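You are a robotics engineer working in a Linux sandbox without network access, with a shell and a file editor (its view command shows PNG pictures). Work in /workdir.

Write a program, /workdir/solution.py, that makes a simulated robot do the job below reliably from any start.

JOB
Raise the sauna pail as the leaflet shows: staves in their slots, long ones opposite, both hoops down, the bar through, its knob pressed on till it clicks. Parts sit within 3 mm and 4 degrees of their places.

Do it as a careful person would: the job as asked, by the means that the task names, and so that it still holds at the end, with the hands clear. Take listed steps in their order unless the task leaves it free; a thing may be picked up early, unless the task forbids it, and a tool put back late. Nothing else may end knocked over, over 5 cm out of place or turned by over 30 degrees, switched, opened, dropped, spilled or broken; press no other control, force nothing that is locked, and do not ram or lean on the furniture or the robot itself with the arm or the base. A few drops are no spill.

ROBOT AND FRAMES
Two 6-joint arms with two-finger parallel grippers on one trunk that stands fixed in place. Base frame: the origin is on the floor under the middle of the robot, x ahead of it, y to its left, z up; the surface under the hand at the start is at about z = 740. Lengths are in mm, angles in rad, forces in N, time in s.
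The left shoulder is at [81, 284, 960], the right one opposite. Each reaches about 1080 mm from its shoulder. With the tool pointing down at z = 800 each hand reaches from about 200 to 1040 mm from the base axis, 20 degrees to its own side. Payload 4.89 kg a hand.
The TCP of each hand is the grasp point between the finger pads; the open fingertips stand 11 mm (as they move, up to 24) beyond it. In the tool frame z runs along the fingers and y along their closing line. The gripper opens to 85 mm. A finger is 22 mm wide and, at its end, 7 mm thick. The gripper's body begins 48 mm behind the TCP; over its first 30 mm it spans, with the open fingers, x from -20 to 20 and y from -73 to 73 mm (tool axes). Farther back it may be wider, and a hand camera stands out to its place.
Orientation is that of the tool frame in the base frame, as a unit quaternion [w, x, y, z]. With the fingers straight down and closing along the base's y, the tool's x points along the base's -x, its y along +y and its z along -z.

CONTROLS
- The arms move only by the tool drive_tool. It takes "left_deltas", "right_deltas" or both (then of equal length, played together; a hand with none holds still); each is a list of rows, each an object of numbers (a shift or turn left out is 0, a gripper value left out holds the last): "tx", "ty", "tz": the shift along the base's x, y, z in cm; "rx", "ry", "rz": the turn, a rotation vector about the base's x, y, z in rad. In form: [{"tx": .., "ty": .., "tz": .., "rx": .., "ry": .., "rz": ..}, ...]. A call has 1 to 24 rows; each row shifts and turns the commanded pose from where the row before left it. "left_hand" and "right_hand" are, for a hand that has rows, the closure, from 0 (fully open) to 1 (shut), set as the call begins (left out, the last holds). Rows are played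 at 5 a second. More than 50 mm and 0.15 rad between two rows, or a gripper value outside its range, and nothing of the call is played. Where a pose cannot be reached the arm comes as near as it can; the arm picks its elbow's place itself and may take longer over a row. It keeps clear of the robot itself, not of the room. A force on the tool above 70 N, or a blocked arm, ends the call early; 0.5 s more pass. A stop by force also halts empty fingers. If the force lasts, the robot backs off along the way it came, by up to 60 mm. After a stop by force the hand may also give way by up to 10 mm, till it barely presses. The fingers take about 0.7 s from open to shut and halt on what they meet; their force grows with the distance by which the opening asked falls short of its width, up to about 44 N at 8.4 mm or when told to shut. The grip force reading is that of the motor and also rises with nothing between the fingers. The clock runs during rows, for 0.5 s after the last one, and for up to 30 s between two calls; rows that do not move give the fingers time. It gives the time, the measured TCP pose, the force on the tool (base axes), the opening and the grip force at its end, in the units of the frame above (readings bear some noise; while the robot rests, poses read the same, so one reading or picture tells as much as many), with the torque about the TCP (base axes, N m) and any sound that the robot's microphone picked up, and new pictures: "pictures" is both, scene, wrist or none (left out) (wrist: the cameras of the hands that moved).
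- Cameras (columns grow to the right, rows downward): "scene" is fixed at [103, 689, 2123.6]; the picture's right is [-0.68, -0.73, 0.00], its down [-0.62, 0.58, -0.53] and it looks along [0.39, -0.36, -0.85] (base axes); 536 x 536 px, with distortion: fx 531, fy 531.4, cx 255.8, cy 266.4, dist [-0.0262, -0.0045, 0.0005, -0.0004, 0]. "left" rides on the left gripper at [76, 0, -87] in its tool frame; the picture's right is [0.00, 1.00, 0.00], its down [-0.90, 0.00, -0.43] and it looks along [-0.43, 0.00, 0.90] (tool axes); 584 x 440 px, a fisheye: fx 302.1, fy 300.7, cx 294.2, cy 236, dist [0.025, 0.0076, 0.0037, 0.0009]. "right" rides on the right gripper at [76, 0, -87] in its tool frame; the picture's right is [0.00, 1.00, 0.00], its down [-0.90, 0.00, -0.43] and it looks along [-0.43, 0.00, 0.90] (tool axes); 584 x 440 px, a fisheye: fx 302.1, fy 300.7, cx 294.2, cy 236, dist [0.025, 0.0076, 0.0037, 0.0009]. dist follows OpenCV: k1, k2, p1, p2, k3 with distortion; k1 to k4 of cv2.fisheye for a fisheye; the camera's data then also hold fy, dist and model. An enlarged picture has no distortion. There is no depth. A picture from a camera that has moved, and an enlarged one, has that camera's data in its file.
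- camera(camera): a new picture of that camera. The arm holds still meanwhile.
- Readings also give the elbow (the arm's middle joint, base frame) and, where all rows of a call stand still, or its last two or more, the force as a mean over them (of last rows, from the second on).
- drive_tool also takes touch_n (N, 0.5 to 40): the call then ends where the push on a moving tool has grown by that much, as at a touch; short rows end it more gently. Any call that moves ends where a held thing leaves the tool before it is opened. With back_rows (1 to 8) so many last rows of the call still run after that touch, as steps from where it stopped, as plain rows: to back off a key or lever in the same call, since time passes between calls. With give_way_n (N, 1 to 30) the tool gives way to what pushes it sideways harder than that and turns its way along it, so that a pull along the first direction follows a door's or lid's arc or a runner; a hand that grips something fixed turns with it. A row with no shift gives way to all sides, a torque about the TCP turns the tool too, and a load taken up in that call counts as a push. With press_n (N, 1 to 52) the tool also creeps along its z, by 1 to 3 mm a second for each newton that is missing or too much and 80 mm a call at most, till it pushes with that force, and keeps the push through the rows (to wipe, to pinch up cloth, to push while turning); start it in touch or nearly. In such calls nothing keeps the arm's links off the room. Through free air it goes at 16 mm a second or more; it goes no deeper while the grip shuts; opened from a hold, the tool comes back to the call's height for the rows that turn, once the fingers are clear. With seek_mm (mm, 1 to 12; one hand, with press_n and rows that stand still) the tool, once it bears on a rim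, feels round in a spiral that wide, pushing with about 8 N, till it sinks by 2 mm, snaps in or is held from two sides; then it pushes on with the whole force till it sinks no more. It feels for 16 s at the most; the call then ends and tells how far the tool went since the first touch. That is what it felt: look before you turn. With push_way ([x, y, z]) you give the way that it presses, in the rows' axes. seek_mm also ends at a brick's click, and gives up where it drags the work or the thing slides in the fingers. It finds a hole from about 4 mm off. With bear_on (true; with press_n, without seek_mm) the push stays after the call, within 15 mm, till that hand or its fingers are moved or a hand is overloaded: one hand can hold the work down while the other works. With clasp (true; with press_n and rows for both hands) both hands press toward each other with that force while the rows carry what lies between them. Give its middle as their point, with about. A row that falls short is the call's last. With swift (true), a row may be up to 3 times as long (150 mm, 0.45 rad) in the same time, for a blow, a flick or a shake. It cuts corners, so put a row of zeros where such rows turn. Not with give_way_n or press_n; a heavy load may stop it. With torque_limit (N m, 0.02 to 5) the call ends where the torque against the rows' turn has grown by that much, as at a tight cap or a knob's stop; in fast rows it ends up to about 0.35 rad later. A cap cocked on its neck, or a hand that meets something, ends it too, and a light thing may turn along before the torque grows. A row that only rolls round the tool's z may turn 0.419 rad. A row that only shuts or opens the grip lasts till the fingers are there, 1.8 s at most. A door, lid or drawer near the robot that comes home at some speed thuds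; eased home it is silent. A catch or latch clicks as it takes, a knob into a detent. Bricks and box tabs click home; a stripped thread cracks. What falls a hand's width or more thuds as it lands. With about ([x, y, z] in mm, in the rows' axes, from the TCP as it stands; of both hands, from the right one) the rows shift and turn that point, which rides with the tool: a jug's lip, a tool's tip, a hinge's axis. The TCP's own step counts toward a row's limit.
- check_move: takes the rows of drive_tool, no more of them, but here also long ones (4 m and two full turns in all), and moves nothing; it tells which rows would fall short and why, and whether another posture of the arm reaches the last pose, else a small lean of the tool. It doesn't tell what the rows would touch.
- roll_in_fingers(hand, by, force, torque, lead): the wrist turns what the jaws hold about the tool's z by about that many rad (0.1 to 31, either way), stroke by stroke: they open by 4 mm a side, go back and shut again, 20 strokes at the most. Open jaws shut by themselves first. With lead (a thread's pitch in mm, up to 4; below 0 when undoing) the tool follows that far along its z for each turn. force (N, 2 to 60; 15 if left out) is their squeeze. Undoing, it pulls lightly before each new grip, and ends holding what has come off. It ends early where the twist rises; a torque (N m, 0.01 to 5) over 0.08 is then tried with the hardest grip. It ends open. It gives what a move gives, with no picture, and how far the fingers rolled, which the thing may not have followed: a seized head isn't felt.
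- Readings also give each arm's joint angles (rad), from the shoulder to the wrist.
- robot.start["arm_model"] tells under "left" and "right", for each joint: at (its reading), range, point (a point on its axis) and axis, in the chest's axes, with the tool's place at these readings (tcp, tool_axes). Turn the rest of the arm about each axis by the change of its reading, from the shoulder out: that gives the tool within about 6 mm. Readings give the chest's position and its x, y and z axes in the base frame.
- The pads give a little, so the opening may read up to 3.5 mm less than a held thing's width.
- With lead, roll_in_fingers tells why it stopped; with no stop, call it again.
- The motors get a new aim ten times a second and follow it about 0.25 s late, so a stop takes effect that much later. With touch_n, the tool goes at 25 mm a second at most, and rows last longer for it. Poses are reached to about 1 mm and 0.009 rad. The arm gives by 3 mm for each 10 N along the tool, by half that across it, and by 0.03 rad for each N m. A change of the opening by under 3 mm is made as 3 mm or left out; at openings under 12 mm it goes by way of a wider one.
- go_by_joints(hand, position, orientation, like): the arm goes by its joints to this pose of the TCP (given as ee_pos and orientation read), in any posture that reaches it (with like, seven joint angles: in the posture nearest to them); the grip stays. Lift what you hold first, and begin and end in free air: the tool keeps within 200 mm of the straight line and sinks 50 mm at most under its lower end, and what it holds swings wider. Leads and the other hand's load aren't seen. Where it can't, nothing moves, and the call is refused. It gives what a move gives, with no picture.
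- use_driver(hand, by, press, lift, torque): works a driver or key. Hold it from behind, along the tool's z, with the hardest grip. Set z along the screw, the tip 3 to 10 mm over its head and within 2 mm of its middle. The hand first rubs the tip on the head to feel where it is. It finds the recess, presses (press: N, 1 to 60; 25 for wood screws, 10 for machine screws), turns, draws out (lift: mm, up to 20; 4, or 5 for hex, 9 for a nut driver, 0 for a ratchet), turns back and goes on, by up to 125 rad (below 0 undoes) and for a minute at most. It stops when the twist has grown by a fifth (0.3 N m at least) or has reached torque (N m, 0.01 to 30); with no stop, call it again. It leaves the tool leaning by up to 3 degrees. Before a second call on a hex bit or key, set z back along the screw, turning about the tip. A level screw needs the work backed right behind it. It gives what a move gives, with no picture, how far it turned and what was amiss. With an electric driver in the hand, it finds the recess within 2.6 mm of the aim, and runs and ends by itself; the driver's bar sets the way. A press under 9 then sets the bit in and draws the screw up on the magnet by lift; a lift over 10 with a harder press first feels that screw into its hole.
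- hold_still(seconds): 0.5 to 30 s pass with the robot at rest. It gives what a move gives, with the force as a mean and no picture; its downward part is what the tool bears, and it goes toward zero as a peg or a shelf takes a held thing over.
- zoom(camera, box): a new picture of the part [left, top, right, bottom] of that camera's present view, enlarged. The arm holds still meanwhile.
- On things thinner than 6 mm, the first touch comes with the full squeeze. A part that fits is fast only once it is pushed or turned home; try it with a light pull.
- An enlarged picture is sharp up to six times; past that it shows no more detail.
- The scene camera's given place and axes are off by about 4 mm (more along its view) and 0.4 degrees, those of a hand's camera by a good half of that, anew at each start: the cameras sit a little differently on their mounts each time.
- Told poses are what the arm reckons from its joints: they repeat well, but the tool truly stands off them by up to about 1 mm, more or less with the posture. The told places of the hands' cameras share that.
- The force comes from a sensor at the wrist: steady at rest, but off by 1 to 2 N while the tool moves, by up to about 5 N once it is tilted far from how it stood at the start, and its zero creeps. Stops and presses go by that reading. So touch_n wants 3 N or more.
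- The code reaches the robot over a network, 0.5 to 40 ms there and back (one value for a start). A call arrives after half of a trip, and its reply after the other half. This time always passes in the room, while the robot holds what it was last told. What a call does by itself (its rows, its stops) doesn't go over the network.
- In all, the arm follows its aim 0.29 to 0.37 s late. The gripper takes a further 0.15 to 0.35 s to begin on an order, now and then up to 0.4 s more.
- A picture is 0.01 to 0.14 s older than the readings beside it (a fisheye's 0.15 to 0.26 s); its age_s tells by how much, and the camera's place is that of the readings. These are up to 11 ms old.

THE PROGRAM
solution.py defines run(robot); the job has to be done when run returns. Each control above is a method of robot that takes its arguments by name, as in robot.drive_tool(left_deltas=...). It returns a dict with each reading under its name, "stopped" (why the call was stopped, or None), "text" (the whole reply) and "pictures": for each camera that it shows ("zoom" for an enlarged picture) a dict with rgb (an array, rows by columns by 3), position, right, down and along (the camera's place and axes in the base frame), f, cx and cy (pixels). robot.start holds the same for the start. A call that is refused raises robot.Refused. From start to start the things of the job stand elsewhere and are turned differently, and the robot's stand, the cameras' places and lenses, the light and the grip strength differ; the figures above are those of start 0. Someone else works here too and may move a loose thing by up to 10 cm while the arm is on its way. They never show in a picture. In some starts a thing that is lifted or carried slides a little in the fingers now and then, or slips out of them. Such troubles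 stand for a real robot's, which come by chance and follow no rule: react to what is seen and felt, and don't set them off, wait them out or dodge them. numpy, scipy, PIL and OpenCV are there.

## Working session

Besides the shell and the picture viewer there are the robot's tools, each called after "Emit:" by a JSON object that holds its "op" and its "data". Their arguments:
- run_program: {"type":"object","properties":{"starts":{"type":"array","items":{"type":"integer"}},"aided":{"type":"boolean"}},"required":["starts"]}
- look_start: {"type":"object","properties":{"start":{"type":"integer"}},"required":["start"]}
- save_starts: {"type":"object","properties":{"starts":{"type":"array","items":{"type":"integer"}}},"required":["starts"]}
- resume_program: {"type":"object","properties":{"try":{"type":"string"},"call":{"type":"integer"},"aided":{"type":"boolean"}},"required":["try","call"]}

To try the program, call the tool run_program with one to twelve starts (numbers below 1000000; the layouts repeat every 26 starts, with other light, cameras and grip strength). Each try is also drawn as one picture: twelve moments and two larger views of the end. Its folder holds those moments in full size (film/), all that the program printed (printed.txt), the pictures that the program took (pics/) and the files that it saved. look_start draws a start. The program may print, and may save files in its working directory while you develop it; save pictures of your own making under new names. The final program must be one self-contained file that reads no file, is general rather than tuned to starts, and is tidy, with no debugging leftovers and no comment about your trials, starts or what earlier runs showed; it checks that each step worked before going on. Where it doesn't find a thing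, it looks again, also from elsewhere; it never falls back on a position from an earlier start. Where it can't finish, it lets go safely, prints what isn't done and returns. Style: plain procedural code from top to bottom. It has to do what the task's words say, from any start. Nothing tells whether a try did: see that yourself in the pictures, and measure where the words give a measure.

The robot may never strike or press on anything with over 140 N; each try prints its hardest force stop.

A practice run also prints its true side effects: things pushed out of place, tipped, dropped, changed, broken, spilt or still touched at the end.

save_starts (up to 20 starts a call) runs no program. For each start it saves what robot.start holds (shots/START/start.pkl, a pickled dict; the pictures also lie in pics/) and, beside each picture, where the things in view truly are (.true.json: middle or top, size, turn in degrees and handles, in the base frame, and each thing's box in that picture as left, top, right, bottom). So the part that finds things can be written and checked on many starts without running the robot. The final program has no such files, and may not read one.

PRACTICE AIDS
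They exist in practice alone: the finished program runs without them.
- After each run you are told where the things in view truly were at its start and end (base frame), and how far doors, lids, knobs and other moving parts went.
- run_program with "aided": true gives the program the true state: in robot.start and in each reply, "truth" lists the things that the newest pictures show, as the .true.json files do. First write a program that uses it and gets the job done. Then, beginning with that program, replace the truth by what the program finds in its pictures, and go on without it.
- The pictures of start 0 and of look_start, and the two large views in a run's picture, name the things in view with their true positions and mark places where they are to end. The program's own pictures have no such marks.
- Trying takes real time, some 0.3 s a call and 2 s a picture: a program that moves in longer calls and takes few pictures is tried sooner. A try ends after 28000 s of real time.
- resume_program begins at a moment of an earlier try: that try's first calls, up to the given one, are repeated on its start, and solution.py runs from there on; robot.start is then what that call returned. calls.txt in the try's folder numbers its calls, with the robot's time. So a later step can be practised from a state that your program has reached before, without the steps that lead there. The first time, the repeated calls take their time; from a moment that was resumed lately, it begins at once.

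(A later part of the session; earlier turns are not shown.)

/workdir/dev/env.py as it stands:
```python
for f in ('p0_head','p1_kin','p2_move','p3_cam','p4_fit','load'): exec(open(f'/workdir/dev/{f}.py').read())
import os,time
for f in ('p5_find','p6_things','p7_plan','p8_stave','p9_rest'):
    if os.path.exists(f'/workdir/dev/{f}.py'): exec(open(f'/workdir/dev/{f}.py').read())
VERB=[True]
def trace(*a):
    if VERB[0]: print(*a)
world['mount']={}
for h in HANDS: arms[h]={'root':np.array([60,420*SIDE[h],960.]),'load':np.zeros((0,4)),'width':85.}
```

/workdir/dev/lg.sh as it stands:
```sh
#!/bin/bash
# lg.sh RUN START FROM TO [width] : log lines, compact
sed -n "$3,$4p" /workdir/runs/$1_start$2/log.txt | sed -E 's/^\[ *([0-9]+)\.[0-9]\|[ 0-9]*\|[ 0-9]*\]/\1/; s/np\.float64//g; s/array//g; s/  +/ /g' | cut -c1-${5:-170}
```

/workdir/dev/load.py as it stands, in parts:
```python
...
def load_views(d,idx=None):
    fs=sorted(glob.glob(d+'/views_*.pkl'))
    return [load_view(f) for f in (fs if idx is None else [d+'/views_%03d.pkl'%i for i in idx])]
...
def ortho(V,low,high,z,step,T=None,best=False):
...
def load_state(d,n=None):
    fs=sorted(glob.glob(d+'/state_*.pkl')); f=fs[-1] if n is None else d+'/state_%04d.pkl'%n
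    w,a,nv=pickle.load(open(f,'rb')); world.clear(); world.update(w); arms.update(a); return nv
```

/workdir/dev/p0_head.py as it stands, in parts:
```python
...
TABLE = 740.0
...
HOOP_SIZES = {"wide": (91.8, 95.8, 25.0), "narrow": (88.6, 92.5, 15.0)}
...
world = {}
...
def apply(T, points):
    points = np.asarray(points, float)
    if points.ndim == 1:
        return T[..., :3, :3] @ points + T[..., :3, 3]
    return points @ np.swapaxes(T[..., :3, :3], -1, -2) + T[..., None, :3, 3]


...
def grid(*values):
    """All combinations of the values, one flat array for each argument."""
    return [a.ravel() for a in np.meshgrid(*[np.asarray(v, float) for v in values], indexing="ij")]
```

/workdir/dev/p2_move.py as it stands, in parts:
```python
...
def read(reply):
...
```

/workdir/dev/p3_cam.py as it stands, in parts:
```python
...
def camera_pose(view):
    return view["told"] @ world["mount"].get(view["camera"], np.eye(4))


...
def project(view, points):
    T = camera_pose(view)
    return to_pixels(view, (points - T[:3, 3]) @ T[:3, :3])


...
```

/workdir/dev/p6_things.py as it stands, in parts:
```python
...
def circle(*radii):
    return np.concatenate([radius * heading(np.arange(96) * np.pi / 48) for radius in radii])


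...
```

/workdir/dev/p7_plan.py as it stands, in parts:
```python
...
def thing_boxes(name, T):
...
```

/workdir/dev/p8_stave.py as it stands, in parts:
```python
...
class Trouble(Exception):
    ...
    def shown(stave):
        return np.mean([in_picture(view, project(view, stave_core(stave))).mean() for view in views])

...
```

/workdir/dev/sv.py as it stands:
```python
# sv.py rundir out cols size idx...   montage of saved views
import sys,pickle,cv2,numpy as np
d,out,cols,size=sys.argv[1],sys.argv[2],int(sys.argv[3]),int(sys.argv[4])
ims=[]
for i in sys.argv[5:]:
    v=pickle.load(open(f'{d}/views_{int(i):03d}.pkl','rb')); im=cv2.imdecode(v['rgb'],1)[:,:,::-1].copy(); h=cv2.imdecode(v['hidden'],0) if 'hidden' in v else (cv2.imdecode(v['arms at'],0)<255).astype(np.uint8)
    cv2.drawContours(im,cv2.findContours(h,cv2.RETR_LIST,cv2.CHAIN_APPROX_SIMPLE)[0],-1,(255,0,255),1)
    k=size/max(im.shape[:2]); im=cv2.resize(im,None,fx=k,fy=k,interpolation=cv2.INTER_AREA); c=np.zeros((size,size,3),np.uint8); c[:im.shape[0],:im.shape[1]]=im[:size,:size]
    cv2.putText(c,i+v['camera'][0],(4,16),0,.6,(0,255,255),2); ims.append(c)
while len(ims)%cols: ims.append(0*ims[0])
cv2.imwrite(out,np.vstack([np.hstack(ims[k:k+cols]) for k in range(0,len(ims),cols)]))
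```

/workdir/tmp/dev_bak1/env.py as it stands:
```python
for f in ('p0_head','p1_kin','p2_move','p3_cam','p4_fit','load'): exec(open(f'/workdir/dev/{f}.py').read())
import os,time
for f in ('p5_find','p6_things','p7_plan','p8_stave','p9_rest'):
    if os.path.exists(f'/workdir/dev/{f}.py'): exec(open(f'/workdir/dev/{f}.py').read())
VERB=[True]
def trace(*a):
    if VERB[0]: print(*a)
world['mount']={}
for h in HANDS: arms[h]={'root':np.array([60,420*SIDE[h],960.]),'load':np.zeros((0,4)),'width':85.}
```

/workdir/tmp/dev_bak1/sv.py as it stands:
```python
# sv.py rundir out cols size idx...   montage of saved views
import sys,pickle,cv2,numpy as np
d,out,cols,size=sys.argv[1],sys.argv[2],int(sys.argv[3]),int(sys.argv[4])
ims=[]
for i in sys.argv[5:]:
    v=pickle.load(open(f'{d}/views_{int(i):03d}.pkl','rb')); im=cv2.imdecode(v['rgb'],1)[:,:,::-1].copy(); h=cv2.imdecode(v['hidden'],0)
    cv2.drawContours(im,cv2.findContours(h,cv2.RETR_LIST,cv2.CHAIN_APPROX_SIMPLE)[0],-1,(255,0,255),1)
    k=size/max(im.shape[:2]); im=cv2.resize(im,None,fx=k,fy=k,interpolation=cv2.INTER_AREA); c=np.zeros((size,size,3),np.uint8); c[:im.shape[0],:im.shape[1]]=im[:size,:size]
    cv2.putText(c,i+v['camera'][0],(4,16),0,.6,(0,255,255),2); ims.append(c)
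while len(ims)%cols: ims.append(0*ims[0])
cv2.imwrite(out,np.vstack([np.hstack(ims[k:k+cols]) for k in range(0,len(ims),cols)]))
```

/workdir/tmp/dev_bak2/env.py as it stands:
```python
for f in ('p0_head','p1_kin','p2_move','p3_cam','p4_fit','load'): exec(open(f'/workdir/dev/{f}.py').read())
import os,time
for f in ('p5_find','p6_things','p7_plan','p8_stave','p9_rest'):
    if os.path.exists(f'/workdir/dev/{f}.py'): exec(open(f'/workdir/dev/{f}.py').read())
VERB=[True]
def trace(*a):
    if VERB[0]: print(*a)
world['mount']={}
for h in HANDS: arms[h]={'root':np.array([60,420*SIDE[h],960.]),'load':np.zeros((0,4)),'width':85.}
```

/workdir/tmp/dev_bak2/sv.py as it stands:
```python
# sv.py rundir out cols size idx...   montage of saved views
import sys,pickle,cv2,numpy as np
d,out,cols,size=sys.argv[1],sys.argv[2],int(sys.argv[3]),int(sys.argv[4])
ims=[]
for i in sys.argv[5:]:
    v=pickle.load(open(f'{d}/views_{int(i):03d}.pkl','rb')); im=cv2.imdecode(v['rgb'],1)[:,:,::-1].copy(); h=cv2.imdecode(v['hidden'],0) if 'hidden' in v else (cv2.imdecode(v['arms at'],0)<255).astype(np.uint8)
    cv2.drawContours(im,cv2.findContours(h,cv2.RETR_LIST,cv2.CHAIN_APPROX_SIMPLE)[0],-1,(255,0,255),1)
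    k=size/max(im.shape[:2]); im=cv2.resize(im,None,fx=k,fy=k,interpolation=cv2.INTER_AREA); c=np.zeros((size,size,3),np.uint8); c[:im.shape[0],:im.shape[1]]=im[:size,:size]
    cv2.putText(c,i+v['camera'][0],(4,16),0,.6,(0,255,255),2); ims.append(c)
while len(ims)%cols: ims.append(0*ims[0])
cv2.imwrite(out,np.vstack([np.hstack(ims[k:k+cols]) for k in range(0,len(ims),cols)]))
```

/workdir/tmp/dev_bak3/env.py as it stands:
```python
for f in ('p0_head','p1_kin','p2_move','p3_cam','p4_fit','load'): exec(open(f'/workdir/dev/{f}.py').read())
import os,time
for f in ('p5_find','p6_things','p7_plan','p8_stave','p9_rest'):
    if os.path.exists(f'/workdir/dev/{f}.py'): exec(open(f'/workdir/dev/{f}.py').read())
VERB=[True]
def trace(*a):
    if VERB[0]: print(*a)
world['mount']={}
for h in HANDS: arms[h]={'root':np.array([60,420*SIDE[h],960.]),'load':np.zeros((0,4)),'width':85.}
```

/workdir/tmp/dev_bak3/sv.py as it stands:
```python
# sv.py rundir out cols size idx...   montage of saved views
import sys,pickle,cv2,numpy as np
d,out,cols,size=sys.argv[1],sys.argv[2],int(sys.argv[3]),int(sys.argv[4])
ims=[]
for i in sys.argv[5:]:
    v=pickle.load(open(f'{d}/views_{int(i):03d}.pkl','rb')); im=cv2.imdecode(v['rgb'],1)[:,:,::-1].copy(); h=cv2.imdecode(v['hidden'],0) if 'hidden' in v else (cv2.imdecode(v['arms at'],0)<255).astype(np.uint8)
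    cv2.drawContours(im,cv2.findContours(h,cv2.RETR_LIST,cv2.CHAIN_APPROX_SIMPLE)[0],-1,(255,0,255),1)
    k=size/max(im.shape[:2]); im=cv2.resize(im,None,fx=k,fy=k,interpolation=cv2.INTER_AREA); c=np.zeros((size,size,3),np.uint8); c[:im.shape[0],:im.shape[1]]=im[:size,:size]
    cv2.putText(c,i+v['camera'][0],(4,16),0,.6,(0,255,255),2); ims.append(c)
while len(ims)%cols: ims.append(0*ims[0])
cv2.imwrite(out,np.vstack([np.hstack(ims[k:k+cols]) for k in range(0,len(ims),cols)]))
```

View /workdir/tmp/a.png

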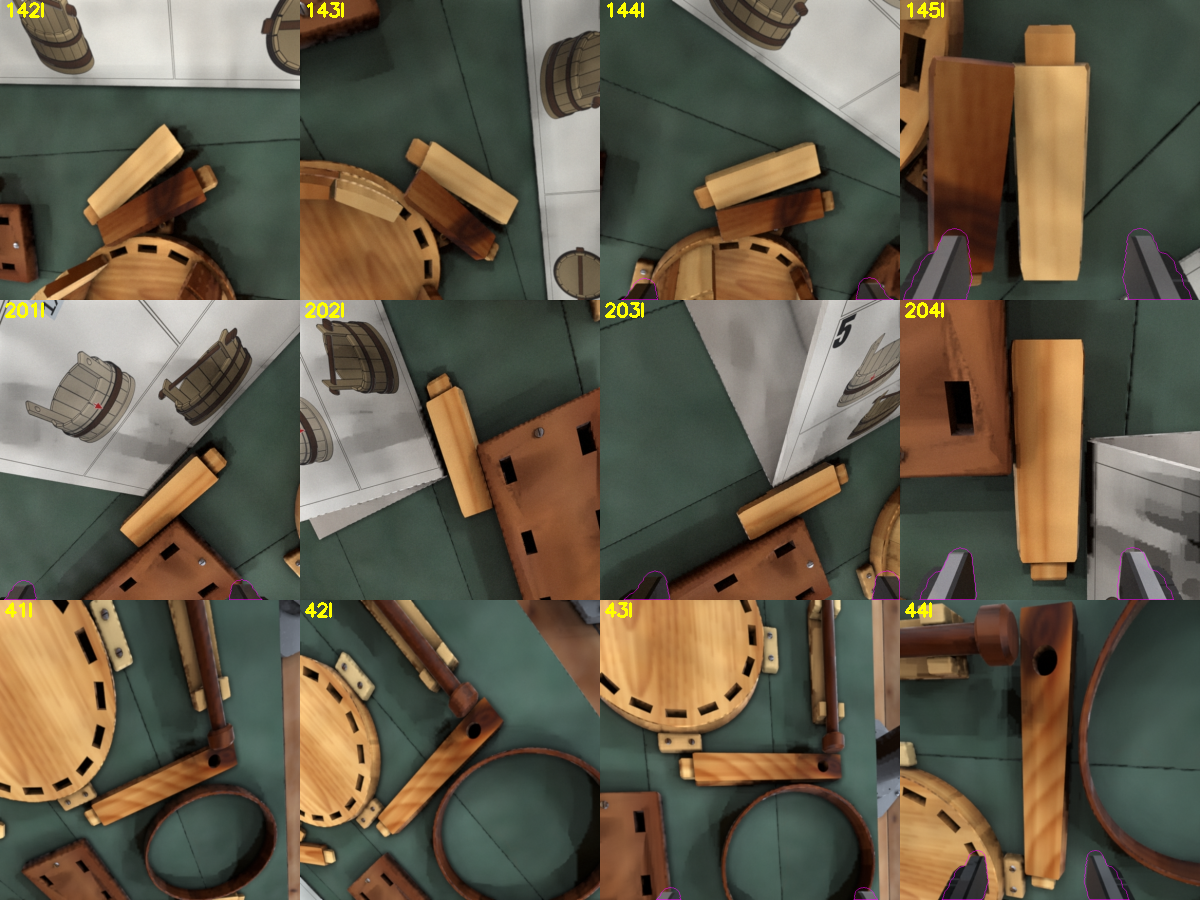

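```bash
cd /workdir && grep -h "fingers left\|fingers right\|started" runs/018_start{27,29,31,34,36}/log.txt | cut -c20-100 | tr -s ' '; python3 dev/sv.py runs/018_start26 tmp/a.png 4 330 255 256 257 261 262 263 272 273; grep -n "" runs/018_start26/calls.txt | sed -n '925,940p' | cut -c1-150
```

```text
 fingers left [-0.19 -0.13 0.25] [-1. 0.2 -0.9]
 started [0. 0.] [-0.05 -0.14 -9.96] [-2.3 -2.9 -1.4] [-0.9 0.5 -0.4]
 fingers right [ 0.56 -1.37 0.62] [-0.5 -3.1 -0.1]
 fingers left [ 0.03 0.31 -0.41] [0.5 0.3 0.2]
 started [0. 0.] [ -0.61 -0.08 -10.7 ] [ 0.1 -1.4 -1.4] [0.4 0.9 0.4]
 fingers right [-0.14 -0.82 0.66] [-0.2 -5.2 -0.4]
 fingers left [ 0.1 0.32 -0.13] [-0.2 -0.2 -0.4]
 started [0. 0.] [ 0.6 0.39 -9.58] [-1.4 -3.4 -2.1] [-0.4 3. 0.3]
 fingers right [-0.06 -1.54 0.57] [-0.5 -2.9 0.1]
 fingers left [-0. -0.19 -0.07] [ 0.1 0.3 -1.5]
 started [0. 0.] [ -0.69 -0.56 -11.12] [ 1.6 -4.9 -1.7] [ 0. 2.5 -1.1]
 fingers right [ 0.02 -1.78 -0.12] [-0.6 -2.3 0. ]
 fingers left [0.04 0.36 0.4 ] [ 0. 0.4 -0.2]
 started [0. 0.] [ 0.21 -0.36 -8.93] [-2.1 -0.2 -1.7] [ 0.5 0.3 -0.1]
 fingers right [ 0.62 -1.48 -0.23] [-1.9 -1. -1.1]
925:925 1269.2 s drive_tool
926:926 1270.4 s drive_tool
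927:927 1275.0 s drive_tool
928:928 1275.0 s zoom
929:929 1275.1 s zoom
930:930 1277.6 s drive_tool
931:931 1278.9 s drive_tool
932:932 1279.9 s drive_tool
933:933 1281.0 s drive_tool
934:934 1282.3 s drive_tool
935:935 1283.5 s drive_tool
936:936 1285.4 s drive_tool
937:937 1286.4 s drive_tool
938:938 1287.5 s drive_tool
939:939 1288.8 s drive_tool
940:940 1290.0 s drive_tool
```

View /workdir/tmp/a.png

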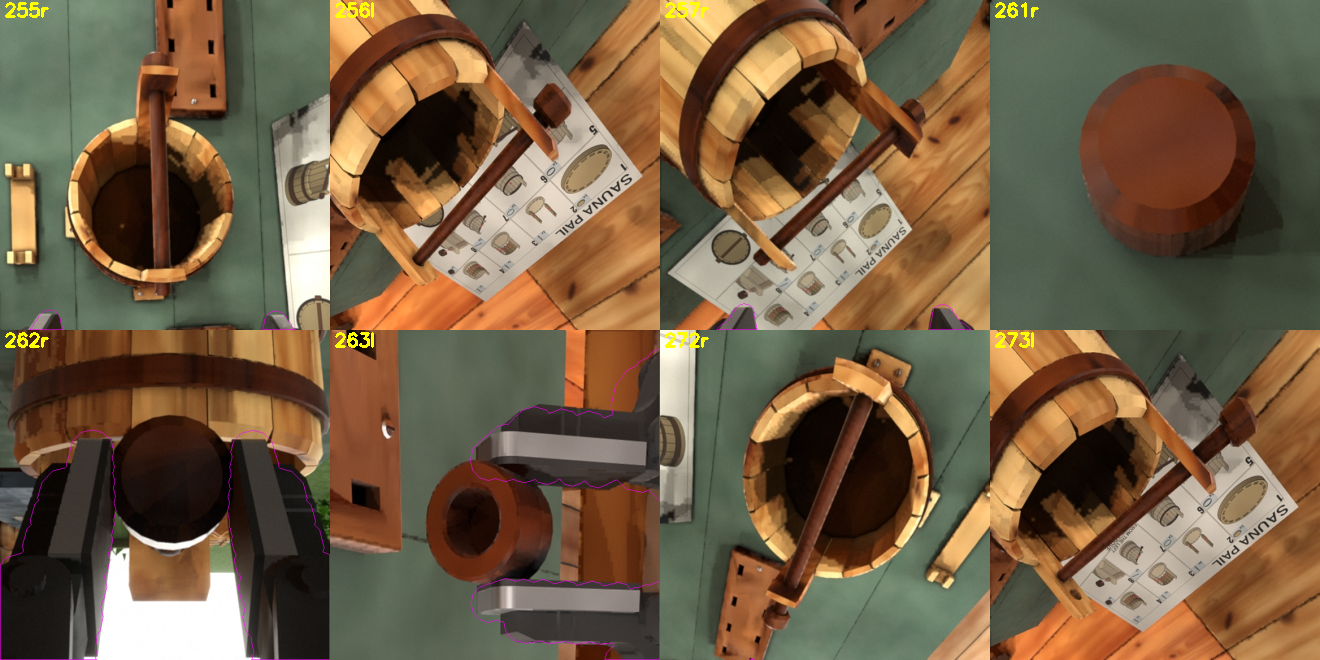

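```bash
cd /workdir && dev/lg.sh 018 31 470 600 110 | grep -v "guide\|ear " | head -32; grep -h "fixed" runs/018_start*/log.txt | sed -E 's/.*easel/easel/' | tr -s ' ' | tr '\n' ';'; sed -n 120,368p dev/p5_find.py
```

```text
1448 push 37.8 left 0.0 [-0.5 0.1 -1.2]
1452 tip views 294 0.64 [ -1.22 -22.37 17.04] moved in hand [-0.15 0.75 1.15 -2.44 1.44 16.21]
1455 push -36.4 left 0.0 [ 0.2 -0.5 -0.6]
1462 tip views 296 0.78 [-1.77 13.23 4.89] moved in hand [ 0.26 -1. -0.67 0.05 -0.9 5.84]
1468 tip views 298 0.77 [-1.25 14.59 4.94] moved in hand [ 0.28 0.27 0.48 -0.09 0.41 6.22]
1475 tip views 300 0.77 [-2.22 14.41 5.48] moved in hand [-0.19 0.14 -0.88 -0.82 0.27 5.67]
1481 touched left left 11.1 [-0.2 1.3 -0.3]
1481 push 38.9 left 11.148058428570582 [-0.2 1.3 -0.3]
1486 tip views 302 0.68 [ -1.51 -15.37 5.99] moved in hand [ 0.24 -1.54 0.03 -1.1 -1.48 6.69]
1488 push -29.4 left 0.0 [-0.2 -0.6 -0.3]
1495 tip views 304 0.74 [-0.39 16.26 4.24] moved in hand [ 0.07 1.94 0.56 -0.13 1.97 4.49]
1500 tip views 306 0.74 [-0.54 15.27 4.1 ] moved in hand [-0. 1.28 -0.88 0.15 1.3 1.43]
1507 tip views 308 0.73 [-1.51 14.93 5.07] moved in hand [-0.18 0.61 -0.77 -0.6 0.66 3.04]
1512 touched left left 10.1 [-1. 2. 0.7]
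1512 push 37.7 left 10.143984024666693 [-1. 2. 0.7]
1517 tip views 310 0.66 [ 1.15 -15.02 -8.41] moved in hand [ 0.11 -1.5 -0.65 1.68 -1.27 -10.25]
1519 push -29.0 left 0.0 [-0.6 -0.6 -0.3]
1525 tip views 312 0.75 [-1.91 14.64 5.84] moved in hand [ 0.19 0.7 0.4 -0.3 0.8 6.42]
1530 tip views 314 0.74 [ 0.29 15.03 -6.07] moved in hand [ 0.14 0.97 0.68 0.43 1.01 -3.58]
1535 tip views 316 0.74 [-1.45 13.67 5.9 ] moved in hand [-0.21 -1.01 0.97 -0.88 -0.89 7.83]
1539 touched left left 11.0 [0.2 2.1 0. ]
1539 push 37.7 left 11.010695636796953 [0.2 2.1 0. ]
1543 tip views 318 0.64 [ -2.7 -14.3 6.86] moved in hand [ 0.06 -2.06 0.88 -0.89 -1.88 8.92]
1545 push -28.3 left 0.0 [ 0.3 -0.4 -0.1]
1551 tip views 320 0.65 [ 1.05 12.41 -6.67] moved in hand [-0.04 -1.79 -0.24 1.46 -1.68 -6.57]
1556 tip views 322 0.66 [-0.05 15.27 5.48] moved in hand [-0.75 0.93 -0.43 -1.24 1.07 6.58]
1564 tip views 324 0.67 [ 2.01 15.19 4.93] moved in hand [-1.35 1.31 0.14 -0.28 1.4 5.29]
1569 touched left left 14.9 [-0.4 0.3 0.2]
1569 push 38.6 left 14.900688136368169 [-0.4 0.3 0.2]
1573 tip views 326 0.65 [ 2.16 -6.43 4.49] moved in hand [-0.87 1.92 0.32 -0.28 1.96 4.27]
1575 push -20.4 left 0.0 [-0.3 -0.3 0.1]
1580 tip views 328 0.63 [ 0.02 15.44 5.84] moved in hand [ 0.72 1.28 -0.41 1.13 1.38 5.7 ]
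easel 0.74 [216. -60. -24.05] 0.052335956242943835;easel 0.78 [236. -12. -23.81] -0.10452846326765347;easel 0.73 [208. -52. -23.93] -0.01745240643728351;easel 0.73 [204. -2. -24.3] 0.0;easel 0.77 [232. -14. -24.03] -0.13917310096006544;easel 0.73 [202. -2. -24.32] 0.0;easel 0.64 [208. 64. -24.16] 0.0;easel 0.79 [204. -2. -23.91] 0.0;easel 0.79 [232. 34. -24.01] 0.0;easel 0.77 [220. 64. -24.28] 0.03489949670250097;

def stave_middle(kind):
    return np.array([0, 0, (TOP[kind] - TENON) / 2])


# ---------------------------------------------------------------- finding staves
PLAN_LEVEL, PLAN_STEP, PLAN_TURNS = TABLE + 15, 1.25, 48


def warmth(rgb):
    """Near zero on the bench's top and on paper, above 0.3 on wood."""
    rgb = rgb.astype(np.float32) + 15
    return np.log(rgb[..., 0] / rgb[..., 2])


def plan_view(view, centre, radius):
    """The view laid flat on the bench, with the strength of its edges in 16 directions."""
    low = np.round(centre[:2]) - 5 * (radius // 5)
    points = level_grid(low, low + 10 * (radius // 5), PLAN_LEVEL, PLAN_STEP)
    uv = project(view, points)
    seen = in_sight(view, points, uv)
    blur = max(0.5, 0.45 * PLAN_STEP * scale_of(view, centre))
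    rgb = sample(cv2.GaussianBlur(view["rgb"], (0, 0), blur), uv)
    shades = np.dstack([np.log(rgb[..., 0].astype(np.float32) + 15), 0.6 * warmth(rgb)])
    slopes = [cv2.Sobel(shades, -1, dx, 1 - dx) * seen[..., None] for dx in (0, 1)]
    plan = {"view": view, "eye": camera_pose(view)[:3, 3], "low": low, "seen": seen, "rgb": rgb, "slopes": slopes}
    edges = [cv2.dilate(edge_strength(plan, k * np.pi / 8), np.ones((3, 3))) for k in range(16)]
    plan["edges"] = (100 * np.where(seen, edges, 0.45)).astype(np.uint8)
    return plan


def edge_strength(plan, angle):
    """From 0 to 1 where the plan gets lighter or warmer in this direction."""
    c, s = float(np.cos(angle)), float(np.sin(angle))
    dx, dy = plan["slopes"]
    rise = cv2.addWeighted(dx, c, dy, s, 0) - 0.8 * np.abs(cv2.addWeighted(dy, c, dx, -s, 0))
    return np.sqrt(np.clip(np.maximum(rise[..., 0], rise[..., 1]) - 0.08, 0, 1))


def plan_spots(plan, points):
    """Row and column of the plan at which points appear."""
    eye = plan["eye"]
    flat = eye[:2] + (points[..., :2] - eye[:2]) * ((eye[2] - PLAN_LEVEL) / (eye[2] - points[..., 2:]))
    return (flat - plan["low"]) / PLAN_STEP


def cells(spots, size):
    index = np.clip(np.rint(spots).astype(int), 0, size - 1)
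    return index[..., 0], index[..., 1]


def strip_maps(plan):
    """For each direction, how much the plan looks like a strip of light wood that runs this way.

    Each map is turned so that its strips run down the rows, and has a quarter of the rows.
    """
    size = len(plan["seen"])
    wood = np.clip((warmth(plan["rgb"]) - 0.1) / 0.15, 0, 1) * np.clip(plan["rgb"][..., 0] / np.float32(170), 0.6, 1)
    maps = []
    for angle in np.arange(PLAN_TURNS) * np.pi / PLAN_TURNS:
        layers = np.dstack([edge_strength(plan, angle + np.pi / 2), edge_strength(plan, angle - np.pi / 2), wood])
        turn = cv2.getRotationMatrix2D(2 * ((size - 1) / 2,), -np.degrees(angle), 1)
        layers = cv2.dilate(cv2.warpAffine(layers, turn, (size, size)), np.ones((1, 2)))
        layers = cv2.blur(cv2.resize(layers, (size, size // 4), interpolation=cv2.INTER_AREA), (1, 13))
        maps.append(np.max([np.minimum(np.roll(layers[..., 0], half, 1), np.roll(layers[..., 1], -half, 1))
                            * cv2.blur(layers[..., 2], (2 * half - 5, 1)) * (1 if half > 11 else 0.8)
                            for half in range(5, 18)], 0))
    return np.array(maps, np.float16)


def strip_score(plan, middles, ways):
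    """The strip maps' values for axes through middles along ways; NaN where the plan doesn't show them."""
    size = len(plan["seen"])
    spots = plan_spots(plan, middles)
    way = plan_spots(plan, middles + ways) - spots
    k = np.rint(np.arctan2(way[..., 1], way[..., 0]) * PLAN_TURNS / np.pi).astype(int) % PLAN_TURNS
    c, s, d = np.cos(k * np.pi / PLAN_TURNS), np.sin(k * np.pi / PLAN_TURNS), spots - (size - 1) / 2
    rows, columns = cells(np.stack([c * d[..., 0] + s * d[..., 1], c * d[..., 1] - s * d[..., 0]], -1) + (size - 1) / 2, size)
    return np.where(plan["seen"][cells(spots, size)], plan["strips"][k, rows // 4, columns].astype(float), np.nan)


def strip_axes(plans):
    """Axes in space, as merit, point and direction, along which the plans agree on a strip of wood."""
    found = []
    height, slope = grid(np.arange(TABLE + 7, TABLE + 62, 3), np.tan(np.radians(np.arange(-32, 33, 4))))
    possible = height - 30 * np.abs(slope) > TABLE + 6
    height, slope = height[possible], slope[possible]
    for plan in plans:
        middle, peaks = (len(plan["seen"]) - 1) / 2, []
        strips = np.array([cv2.blur(layer.astype(np.float32), (3, 3)) for layer in plan["strips"]])
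        nearby = np.array([cv2.dilate(layer, np.ones((9, 7))) for layer in strips])
        for k, row, column in zip(*np.nonzero((strips == nearby) & (strips > 0.25))):
            R = rotation(EZ * k * np.pi / PLAN_TURNS)
            spot = R[:2, :2] @ [4 * row + 1.5 - middle, column - middle] + middle
            peaks.append((strips[k, row, column], np.append(plan["low"] + PLAN_STEP * spot, PLAN_LEVEL), R[:, 0]))
        for _, spot, way in distinct_axes(peaks, 0.94, 80):
            ray = (spot - plan["eye"]) / (PLAN_LEVEL - plan["eye"][2])
            middles = plan["eye"] + (height - plan["eye"][2])[:, None] * ray
            ways = unit(way + slope[:, None] * ray)
            trio = middles + np.array([-15, 0, 15])[:, None, None] * ways
            scores = np.array([strip_score(other, trio, ways).mean(0) for other in plans])
            count = np.isfinite(scores).sum(0)
            merit = np.nansum(scores, 0) / (count + 0.3) * (count > 1) - 0.001 * (height - TABLE) - 0.1 * np.abs(slope)
            best = merit.argmax()
            found.append((merit[best], middles[best], ways[best]))
    return distinct_axes([axis for axis in found if axis[0] > 0.22], 0.99, 90)


def distinct_axes(axes, alike, most):
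    """The best of the axes (merit, point, direction), leaving out those that repeat a better one."""
    kept = []
    for merit, point, way in sorted(axes, key=lambda axis: -axis[0]):
        if kept:
            points, ways = (np.array([axis[k] for axis in kept]) for k in (1, 2))
            along = ((point - points) * ways).sum(1)
            aside = length(point - points - along[:, None] * ways)
            if ((np.abs(ways @ way) > alike) & (np.abs(along) < 50) & (aside < 6)).any():
                continue
        kept.append((merit, point, way))
        if len(kept) == most:
            break
    return kept


def outline_score(model, T, shifts, plans):
    """Mean strength of the plans' edges under the model's outline, for each shift of its pose T."""
    total, weight = 0.0, 0.0
    for plan in plans:
        points, tangents, weights, _ = visible_edges(model, T, plan["eye"])
        way = plan_spots(plan, points + tangents) - plan_spots(plan, points)
        k = np.rint(np.arctan2(-way[:, 0], way[:, 1]) * 8 / np.pi).astype(int) % 16
        spots = plan_spots(plan, points + shifts[:, None])
        total, weight = total + plan["edges"][(k, *cells(spots, len(plan["seen"])))] @ weights, weight + weights.sum()
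    return total / weight / 100


def lying_guesses(middle, attitudes, plans):
    """For each kind, the best pose of a stave that lies through middle in one of the attitudes, with its score."""
    way = attitudes[0][:, 2]
    shifts = np.arange(-80, 81, 2.0)[:, None] * way

    def scored(kind, R):
        T = pose_of(middle - R @ stave_middle(kind), R)
        scores = outline_score(ROUGH_STAVES[kind], T, shifts, plans)
        return scores.max(), kind, pose_of(shifts[scores.argmax()]) @ T

    R = max((scored("short", R) for R in attitudes), key=lambda guess: guess[0])[2][:3, :3]
    return [max((scored(kind, R @ np.diag(signs)) for signs in FLIPS), key=lambda guess: guess[0]) for kind in TOP]


def standing_guesses(plans):
    """Poses of staves that stand on end, with their scores."""
    size = len(plans[0]["seen"]) * PLAN_STEP
    feet = level_grid(plans[0]["low"], plans[0]["low"] + size, 0, 3.0).reshape(-1, 3)
    feet = feet[length((feet - world["base"][:3, 3])[:, :2]) > BASE_RADIUS + 10]
    woods = [np.where(plan["seen"], warmth(plan["rgb"]) > 0.2, 0.6) for plan in plans]
    for z in TABLE + np.array([115, 95, 75, 55, 35]):
        spots = [cells(plan_spots(plan, feet + z * EZ), len(wood)) for plan, wood in zip(plans, woods)]
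        feet = feet[np.mean([wood[spot] for wood, spot in zip(woods, spots)], 0) > 0.8]
    guesses = []
    for turn, up, lift in itertools.product(np.arange(12) * np.pi / 12, (1, -1), (0, 7) if len(feet) else ()):
        R = rotation(EZ * turn) @ np.diag([1, up, up])
        for part in np.array_split(feet, len(feet) // 150 + 1):
            middle = part.mean(0)
            T = pose_of(middle + (TABLE + lift + (TENON + TOP["short"]) / 2) * EZ - R @ stave_middle("short"), R)
            scores = outline_score(ROUGH_STAVES["short"], T, part - middle, plans)
            guesses.append((scores.max(), "short", pose_of(part[scores.argmax()] - middle) @ T))
    return sorted((guess for guess in guesses if guess[0] > 0.55), key=lambda guess: -guess[0])[:12]


def stave_core(stave):
    """Points spread over the stave's middle plane."""
    return apply(stave["pose"], np.stack(grid([-1.5], [-11, 0, 11], np.arange(5, TOP[stave["kind"]] - 4, 7)), -1))


def stave_centre(stave):
    return apply(stave["pose"], stave_middle(stave["kind"]))


def clash(a, b):
    """Whether two staves would take up the same room."""
    return (length(stave_centre(a) - stave_centre(b)) < 190
            and (depth_in(STAVES[a["kind"]], a["pose"], stave_core(b)) > -1).sum() > 3)


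def fitted_stave(kind, T, views, known):
    """The stave that the views show near the pose T, with a grade from 0 to 1."""
    views = showing(views, apply(T, STAVES[kind]["corners"]))
    covers = [(STAVES[other["kind"]], other["pose"]) for other in known if length(stave_centre(other) - T[:3, 3]) < 260]
    T, grade = fit_model(ROUGH_STAVES[kind], T, views[:4], (4, 2.5), covers=covers)
    if grade > 0.4:
        T, grade = max((fit_model(STAVES[kind], T @ np.diag(signs + (1,)), views, (2.2, 1.5), covers=covers)
                        for signs in FLIPS[:2]), key=lambda fit: fit[1])
    stave = {"kind": kind, "pose": T}
    core = stave_core(stave)
    spots = [(view, project(view, core)) for view in views]
    colours = np.concatenate([sample(view["rgb"], uv)[in_sight(view, core, uv)] for view, uv in spots] + [np.zeros((1, 3))])
    wooden = np.clip(5 * (warmth(colours) > 0.15).mean() - 3.6, 0, 1) * np.clip(np.percentile(colours[:, 0], 80) / 60 - 1.3, 0, 1)
    stave["grade"] = grade * wooden * (len(views) > 1) * has_room(stave)
    return stave


def has_room(stave):
    """Whether a stave can be there: on the bench and not inside anything fixed."""
    core = stave_core(stave)
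    standing = [part for slot, kind in world["placed"].items() for part in stave_boxes(standing_stave(slot, kind))]
    inside = box_gaps(np.hstack([core, np.zeros((len(core), 1))]), world["fixed"] + standing, 1.0) < -1
    on_bench = cv2.pointPolygonTest(world["bench"], tuple(map(float, core.mean(0)[:2])), False) >= 0
    return on_bench and inside.mean() < 0.15 and TABLE - 3 < core[:, 2].min() < TABLE + 60


def find_staves(views, centre, radius, more_views=()):
    """The staves that the views show within the radius round centre."""
    plans = [plan_view(view, centre, radius + 55) for view in views]
    for plan in plans:
        plan["strips"] = strip_maps(plan)
    staves, doubtful = [], []

    def best_fit(guesses):
        least = max(0.55, max(guess[0] for guess in guesses) - 0.12)
        fits = [fitted_stave(kind, T, [*views, *more_views], []) for score, kind, T in guesses
                if score >= least and has_room({"kind": kind, "pose": shift(z=3) @ T})]
        return max(fits + [{"grade": 0}], key=lambda fit: fit["grade"])

    def weigh(guesses):
        stave = best_fit(guesses)
        if 0.35 < stave["grade"] < 0.85:
            again = lying_guesses(stave_centre(stave), [stave["pose"][:3, :3]], plans)
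            stave = max(stave, best_fit(again), key=lambda fit: fit["grade"])
        (staves if stave["grade"] > 0.75 and not any(clash(other, stave) for other in staves) else doubtful).append(stave)

    def taken(point, way):
        return any(depth_in(STAVES[other["kind"]], other["pose"], point) > -10
                   and abs(way @ other["pose"][:3, 2]) > 0.85 for other in staves)

    for guess in standing_guesses(plans):
        if not taken(apply(guess[2], stave_middle("short")), EZ):
            weigh([guess])
    rolls = rotation(np.radians([0, -22, 22, -50, 50, -75, 75, 90])[:, None] * EZ)
    for _, point, way in strip_axes(plans):
        if not taken(point, way):
            weigh(lying_guesses(point, axes_from(way, np.cross(EZ, way)) @ rolls, plans))
    for stave in sorted(doubtful, key=lambda fit: -fit["grade"]):
        if stave["grade"] > 0.35 and not any(clash(other, stave) for other in staves):
            stave = fitted_stave(stave["kind"], stave["pose"], [*views, *more_views], staves)
            if stave["grade"] > 0.5 and not any(clash(other, stave) for other in staves):
                staves.append(stave)
    return staves
```

```bash
cd /workdir && cat > /tmp/v.py <<'EOF'
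exec(open('/workdir/dev/env.py').read())
ims=[]
for s in (34,29,30,33):
    d=f'runs/018_start{s}'; load_state(d,int(sorted(glob.glob(d+'/state_*'))[0][-8:-4])); V=load_views(d,range(13,37)); b=world['base'][:3,3]
    low,high=b[:2]+[-250,-480],b[:2]+[330,480]; im=ortho(V,low,high,TABLE,1.5)
    px=lambda P:np.stack([im.shape[1]-1-(P[:,1]-low[1])/1.5,im.shape[0]-1-(P[:,0]-low[0])/1.5],-1).round().astype(np.int32)
    T,h=world['fixed'][[i for i,(T,h) in enumerate(world['fixed']) if h[1]==216][0]]
    P=apply(T,np.array([[-50,-216,-141],[-50,216,-141.]])); cv2.polylines(im,[px(P)],0,(0,0,255))
    for n,T in world['things'].items():
        if n in HOOP_SIZES: cv2.polylines(im,[px(apply(T,circle(96)))],1,(0,255,255))
    cv2.polylines(im,[px(world['bench'][:,0])],1,(255,0,0))
    print(s,{n:T[:3,3] for n,T in world['things'].items()})
    ims.append(im)
cv2.imwrite('tmp/a.png',np.vstack([np.hstack(ims[:2]),np.hstack(ims[2:])]))
EOF
python3 /tmp/v.py
```

```text
34 {'bar': array([585.26,  50.81, 759.78]), 'knob': array([ 554.57, -430.74,  739.3 ]), 'wide': array([645.39, 195.83, 740.24]), 'narrow': array([ 658.43, -269.73,  738.07])}
29 {'bar': array([533.97, 148.25, 760.33]), 'knob': array([ 809.79, -414.39,  740.93]), 'wide': array([580.17, 302.57, 740.76]), 'narrow': array([ 589.82, -195.87,  739.68])}
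30 {'bar': array([536.04, 149.98, 760.36]), 'knob': array([ 727.4 , -440.56,  740.5 ]), 'wide': array([591.12, 377.17, 740.52]), 'narrow': array([ 568.56, -199.92,  738.91])}
33 {'bar': array([534.3 , 148.99, 759.91]), 'knob': array([ 871.79, -410.65,  741.21]), 'wide': array([586.17, 316.83, 740.11]), 'narrow': array([ 635.04, -173.84,  738.94])}
```

View /workdir/tmp/a.png

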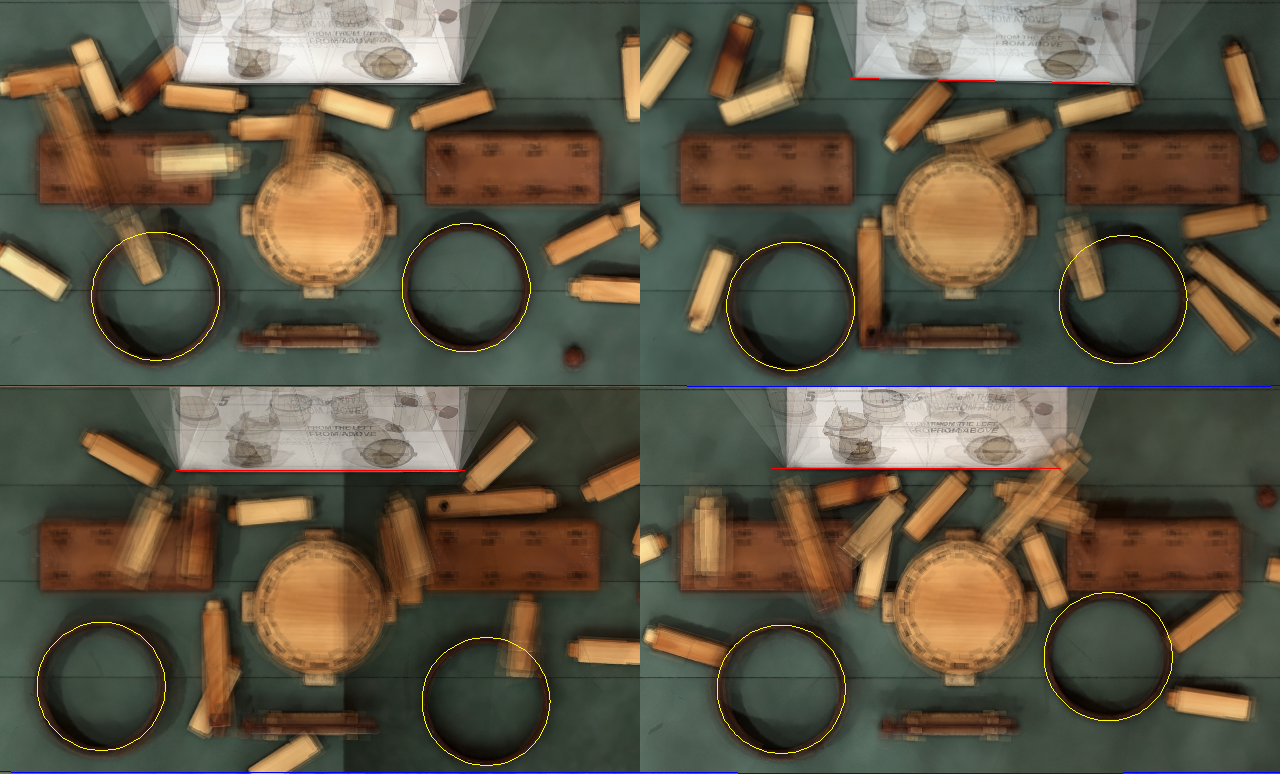

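```bash
cd /workdir && cat > /tmp/v.py <<'EOF'
exec(open('/workdir/dev/env.py').read())
def wire(im,v,T,h,col):
    C=np.stack(grid([-1,1],[-1,1],[-1,1]),-1)
    for a,b in itertools.combinations(C,2):
        if np.abs(a-b).sum()==2:
            P=apply(T,(a+np.linspace(0,1,30)[:,None]*(b-a))*h); P=P[(P[:,2]>739)&((P-camera_pose(v)[:3,3])@camera_pose(v)[:3,2]>30)]
            if len(P)>1: cv2.polylines(im,[project(v,P).round().astype(np.int32)],0,col)
ims=[]
for s,n in ((34,202),(34,204),(29,44)):
    d=f'runs/018_start{s}'; load_state(d,int(sorted(glob.glob(d+'/state_*'))[0][-8:-4])); v=load_views(d,[n])[0]; im=shown(v,False)
    for T,h in world['fixed'][12:]+[b for n,T in world['things'].items() for b in thing_boxes(n,T)]: wire(im,v,T,h,(255,255,0))
    ims.append(cv2.resize(im,(430,430),interpolation=cv2.INTER_AREA))
cv2.imwrite('tmp/a.png',np.hstack(ims))
EOF
python3 /tmp/v.py; dev/lg.sh 018 34 262 282 150 | grep -v check; dev/lg.sh 018 29 42 46 200
```

```text
933 === slot 8 short calls 688
942 look left [940.01 120.97] views 201 left 1 [('s', 903.0, 107.0, 748.0, 0.82)]
942 pick left short [902.54 106.54 748.02] 1.0 ((28.0), ([0., 0., 0.]), (5.5)) 55.0
950 touched left left 16.5 [ 0.2 0.1 -1.1]
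950 TROUBLE the fingers met something on their way down
963 look left [902.54 106.54] views 205 left 2 [('s', 902.0, 107.0, 747.0, 0.77), ('s', 877.0, 149.0, 798.0, 0.52)]
971 look left [877.06 149.47] views 208 left 1 [('s', 902.0, 106.0, 747.0, 0.77)]
971 pick left short [902.06 106.18 746.9 ] 1.1 ((28.0), ([0., 0., 0.]), (5.5)) 55.0
978 touched left left 16.2 [-0.1 0.3 -0.9]
978 TROUBLE the fingers met something on their way down
988 look left [902.06 106.18] views 212 left 1 [('s', 902.0, 107.0, 748.0, 0.76)]
995 look left [901.88 106.98] views 215 left 1 [('s', 902.0, 106.0, 748.0, 0.8)]
995 pick left short [902.02 106.33 748.11] 1.0 ((28.0), ([0., 0., 0.]), (5.5)) 55.0
1002 touched left left 7.0 [-0.3 0.1 -0.9]
1002 TROUBLE the fingers met something on their way down
1012 look left [902.02 106.33] views 219 left 1 [('s', 902.0, 107.0, 748.0, 0.74)]
1020 look left [902.21 106.98] views 222 left 1 [('s', 902.0, 106.0, 747.0, 0.81)]
1020 pick left short [902.26 106.47 747.31] 1.0 ((28.0), ([0., 0., 0.]), (5.5)) 55.0
136 look left [614.78 183.26] views 41 left 16 [('l', 615.0, 185.0, 749.0, 0.67)]
136 pick left long [615.35 184.74 749.04] 2.5 ((48.0), ([0., 6., 0.]), (3.5)) 55.0
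142 check view 44 0.66 [ 0.23 0.35 -0.29]
145 touched left left 19.5 [ 0.6 -0.4 1.8]
145 TROUBLE the fingers met something on their way down
```

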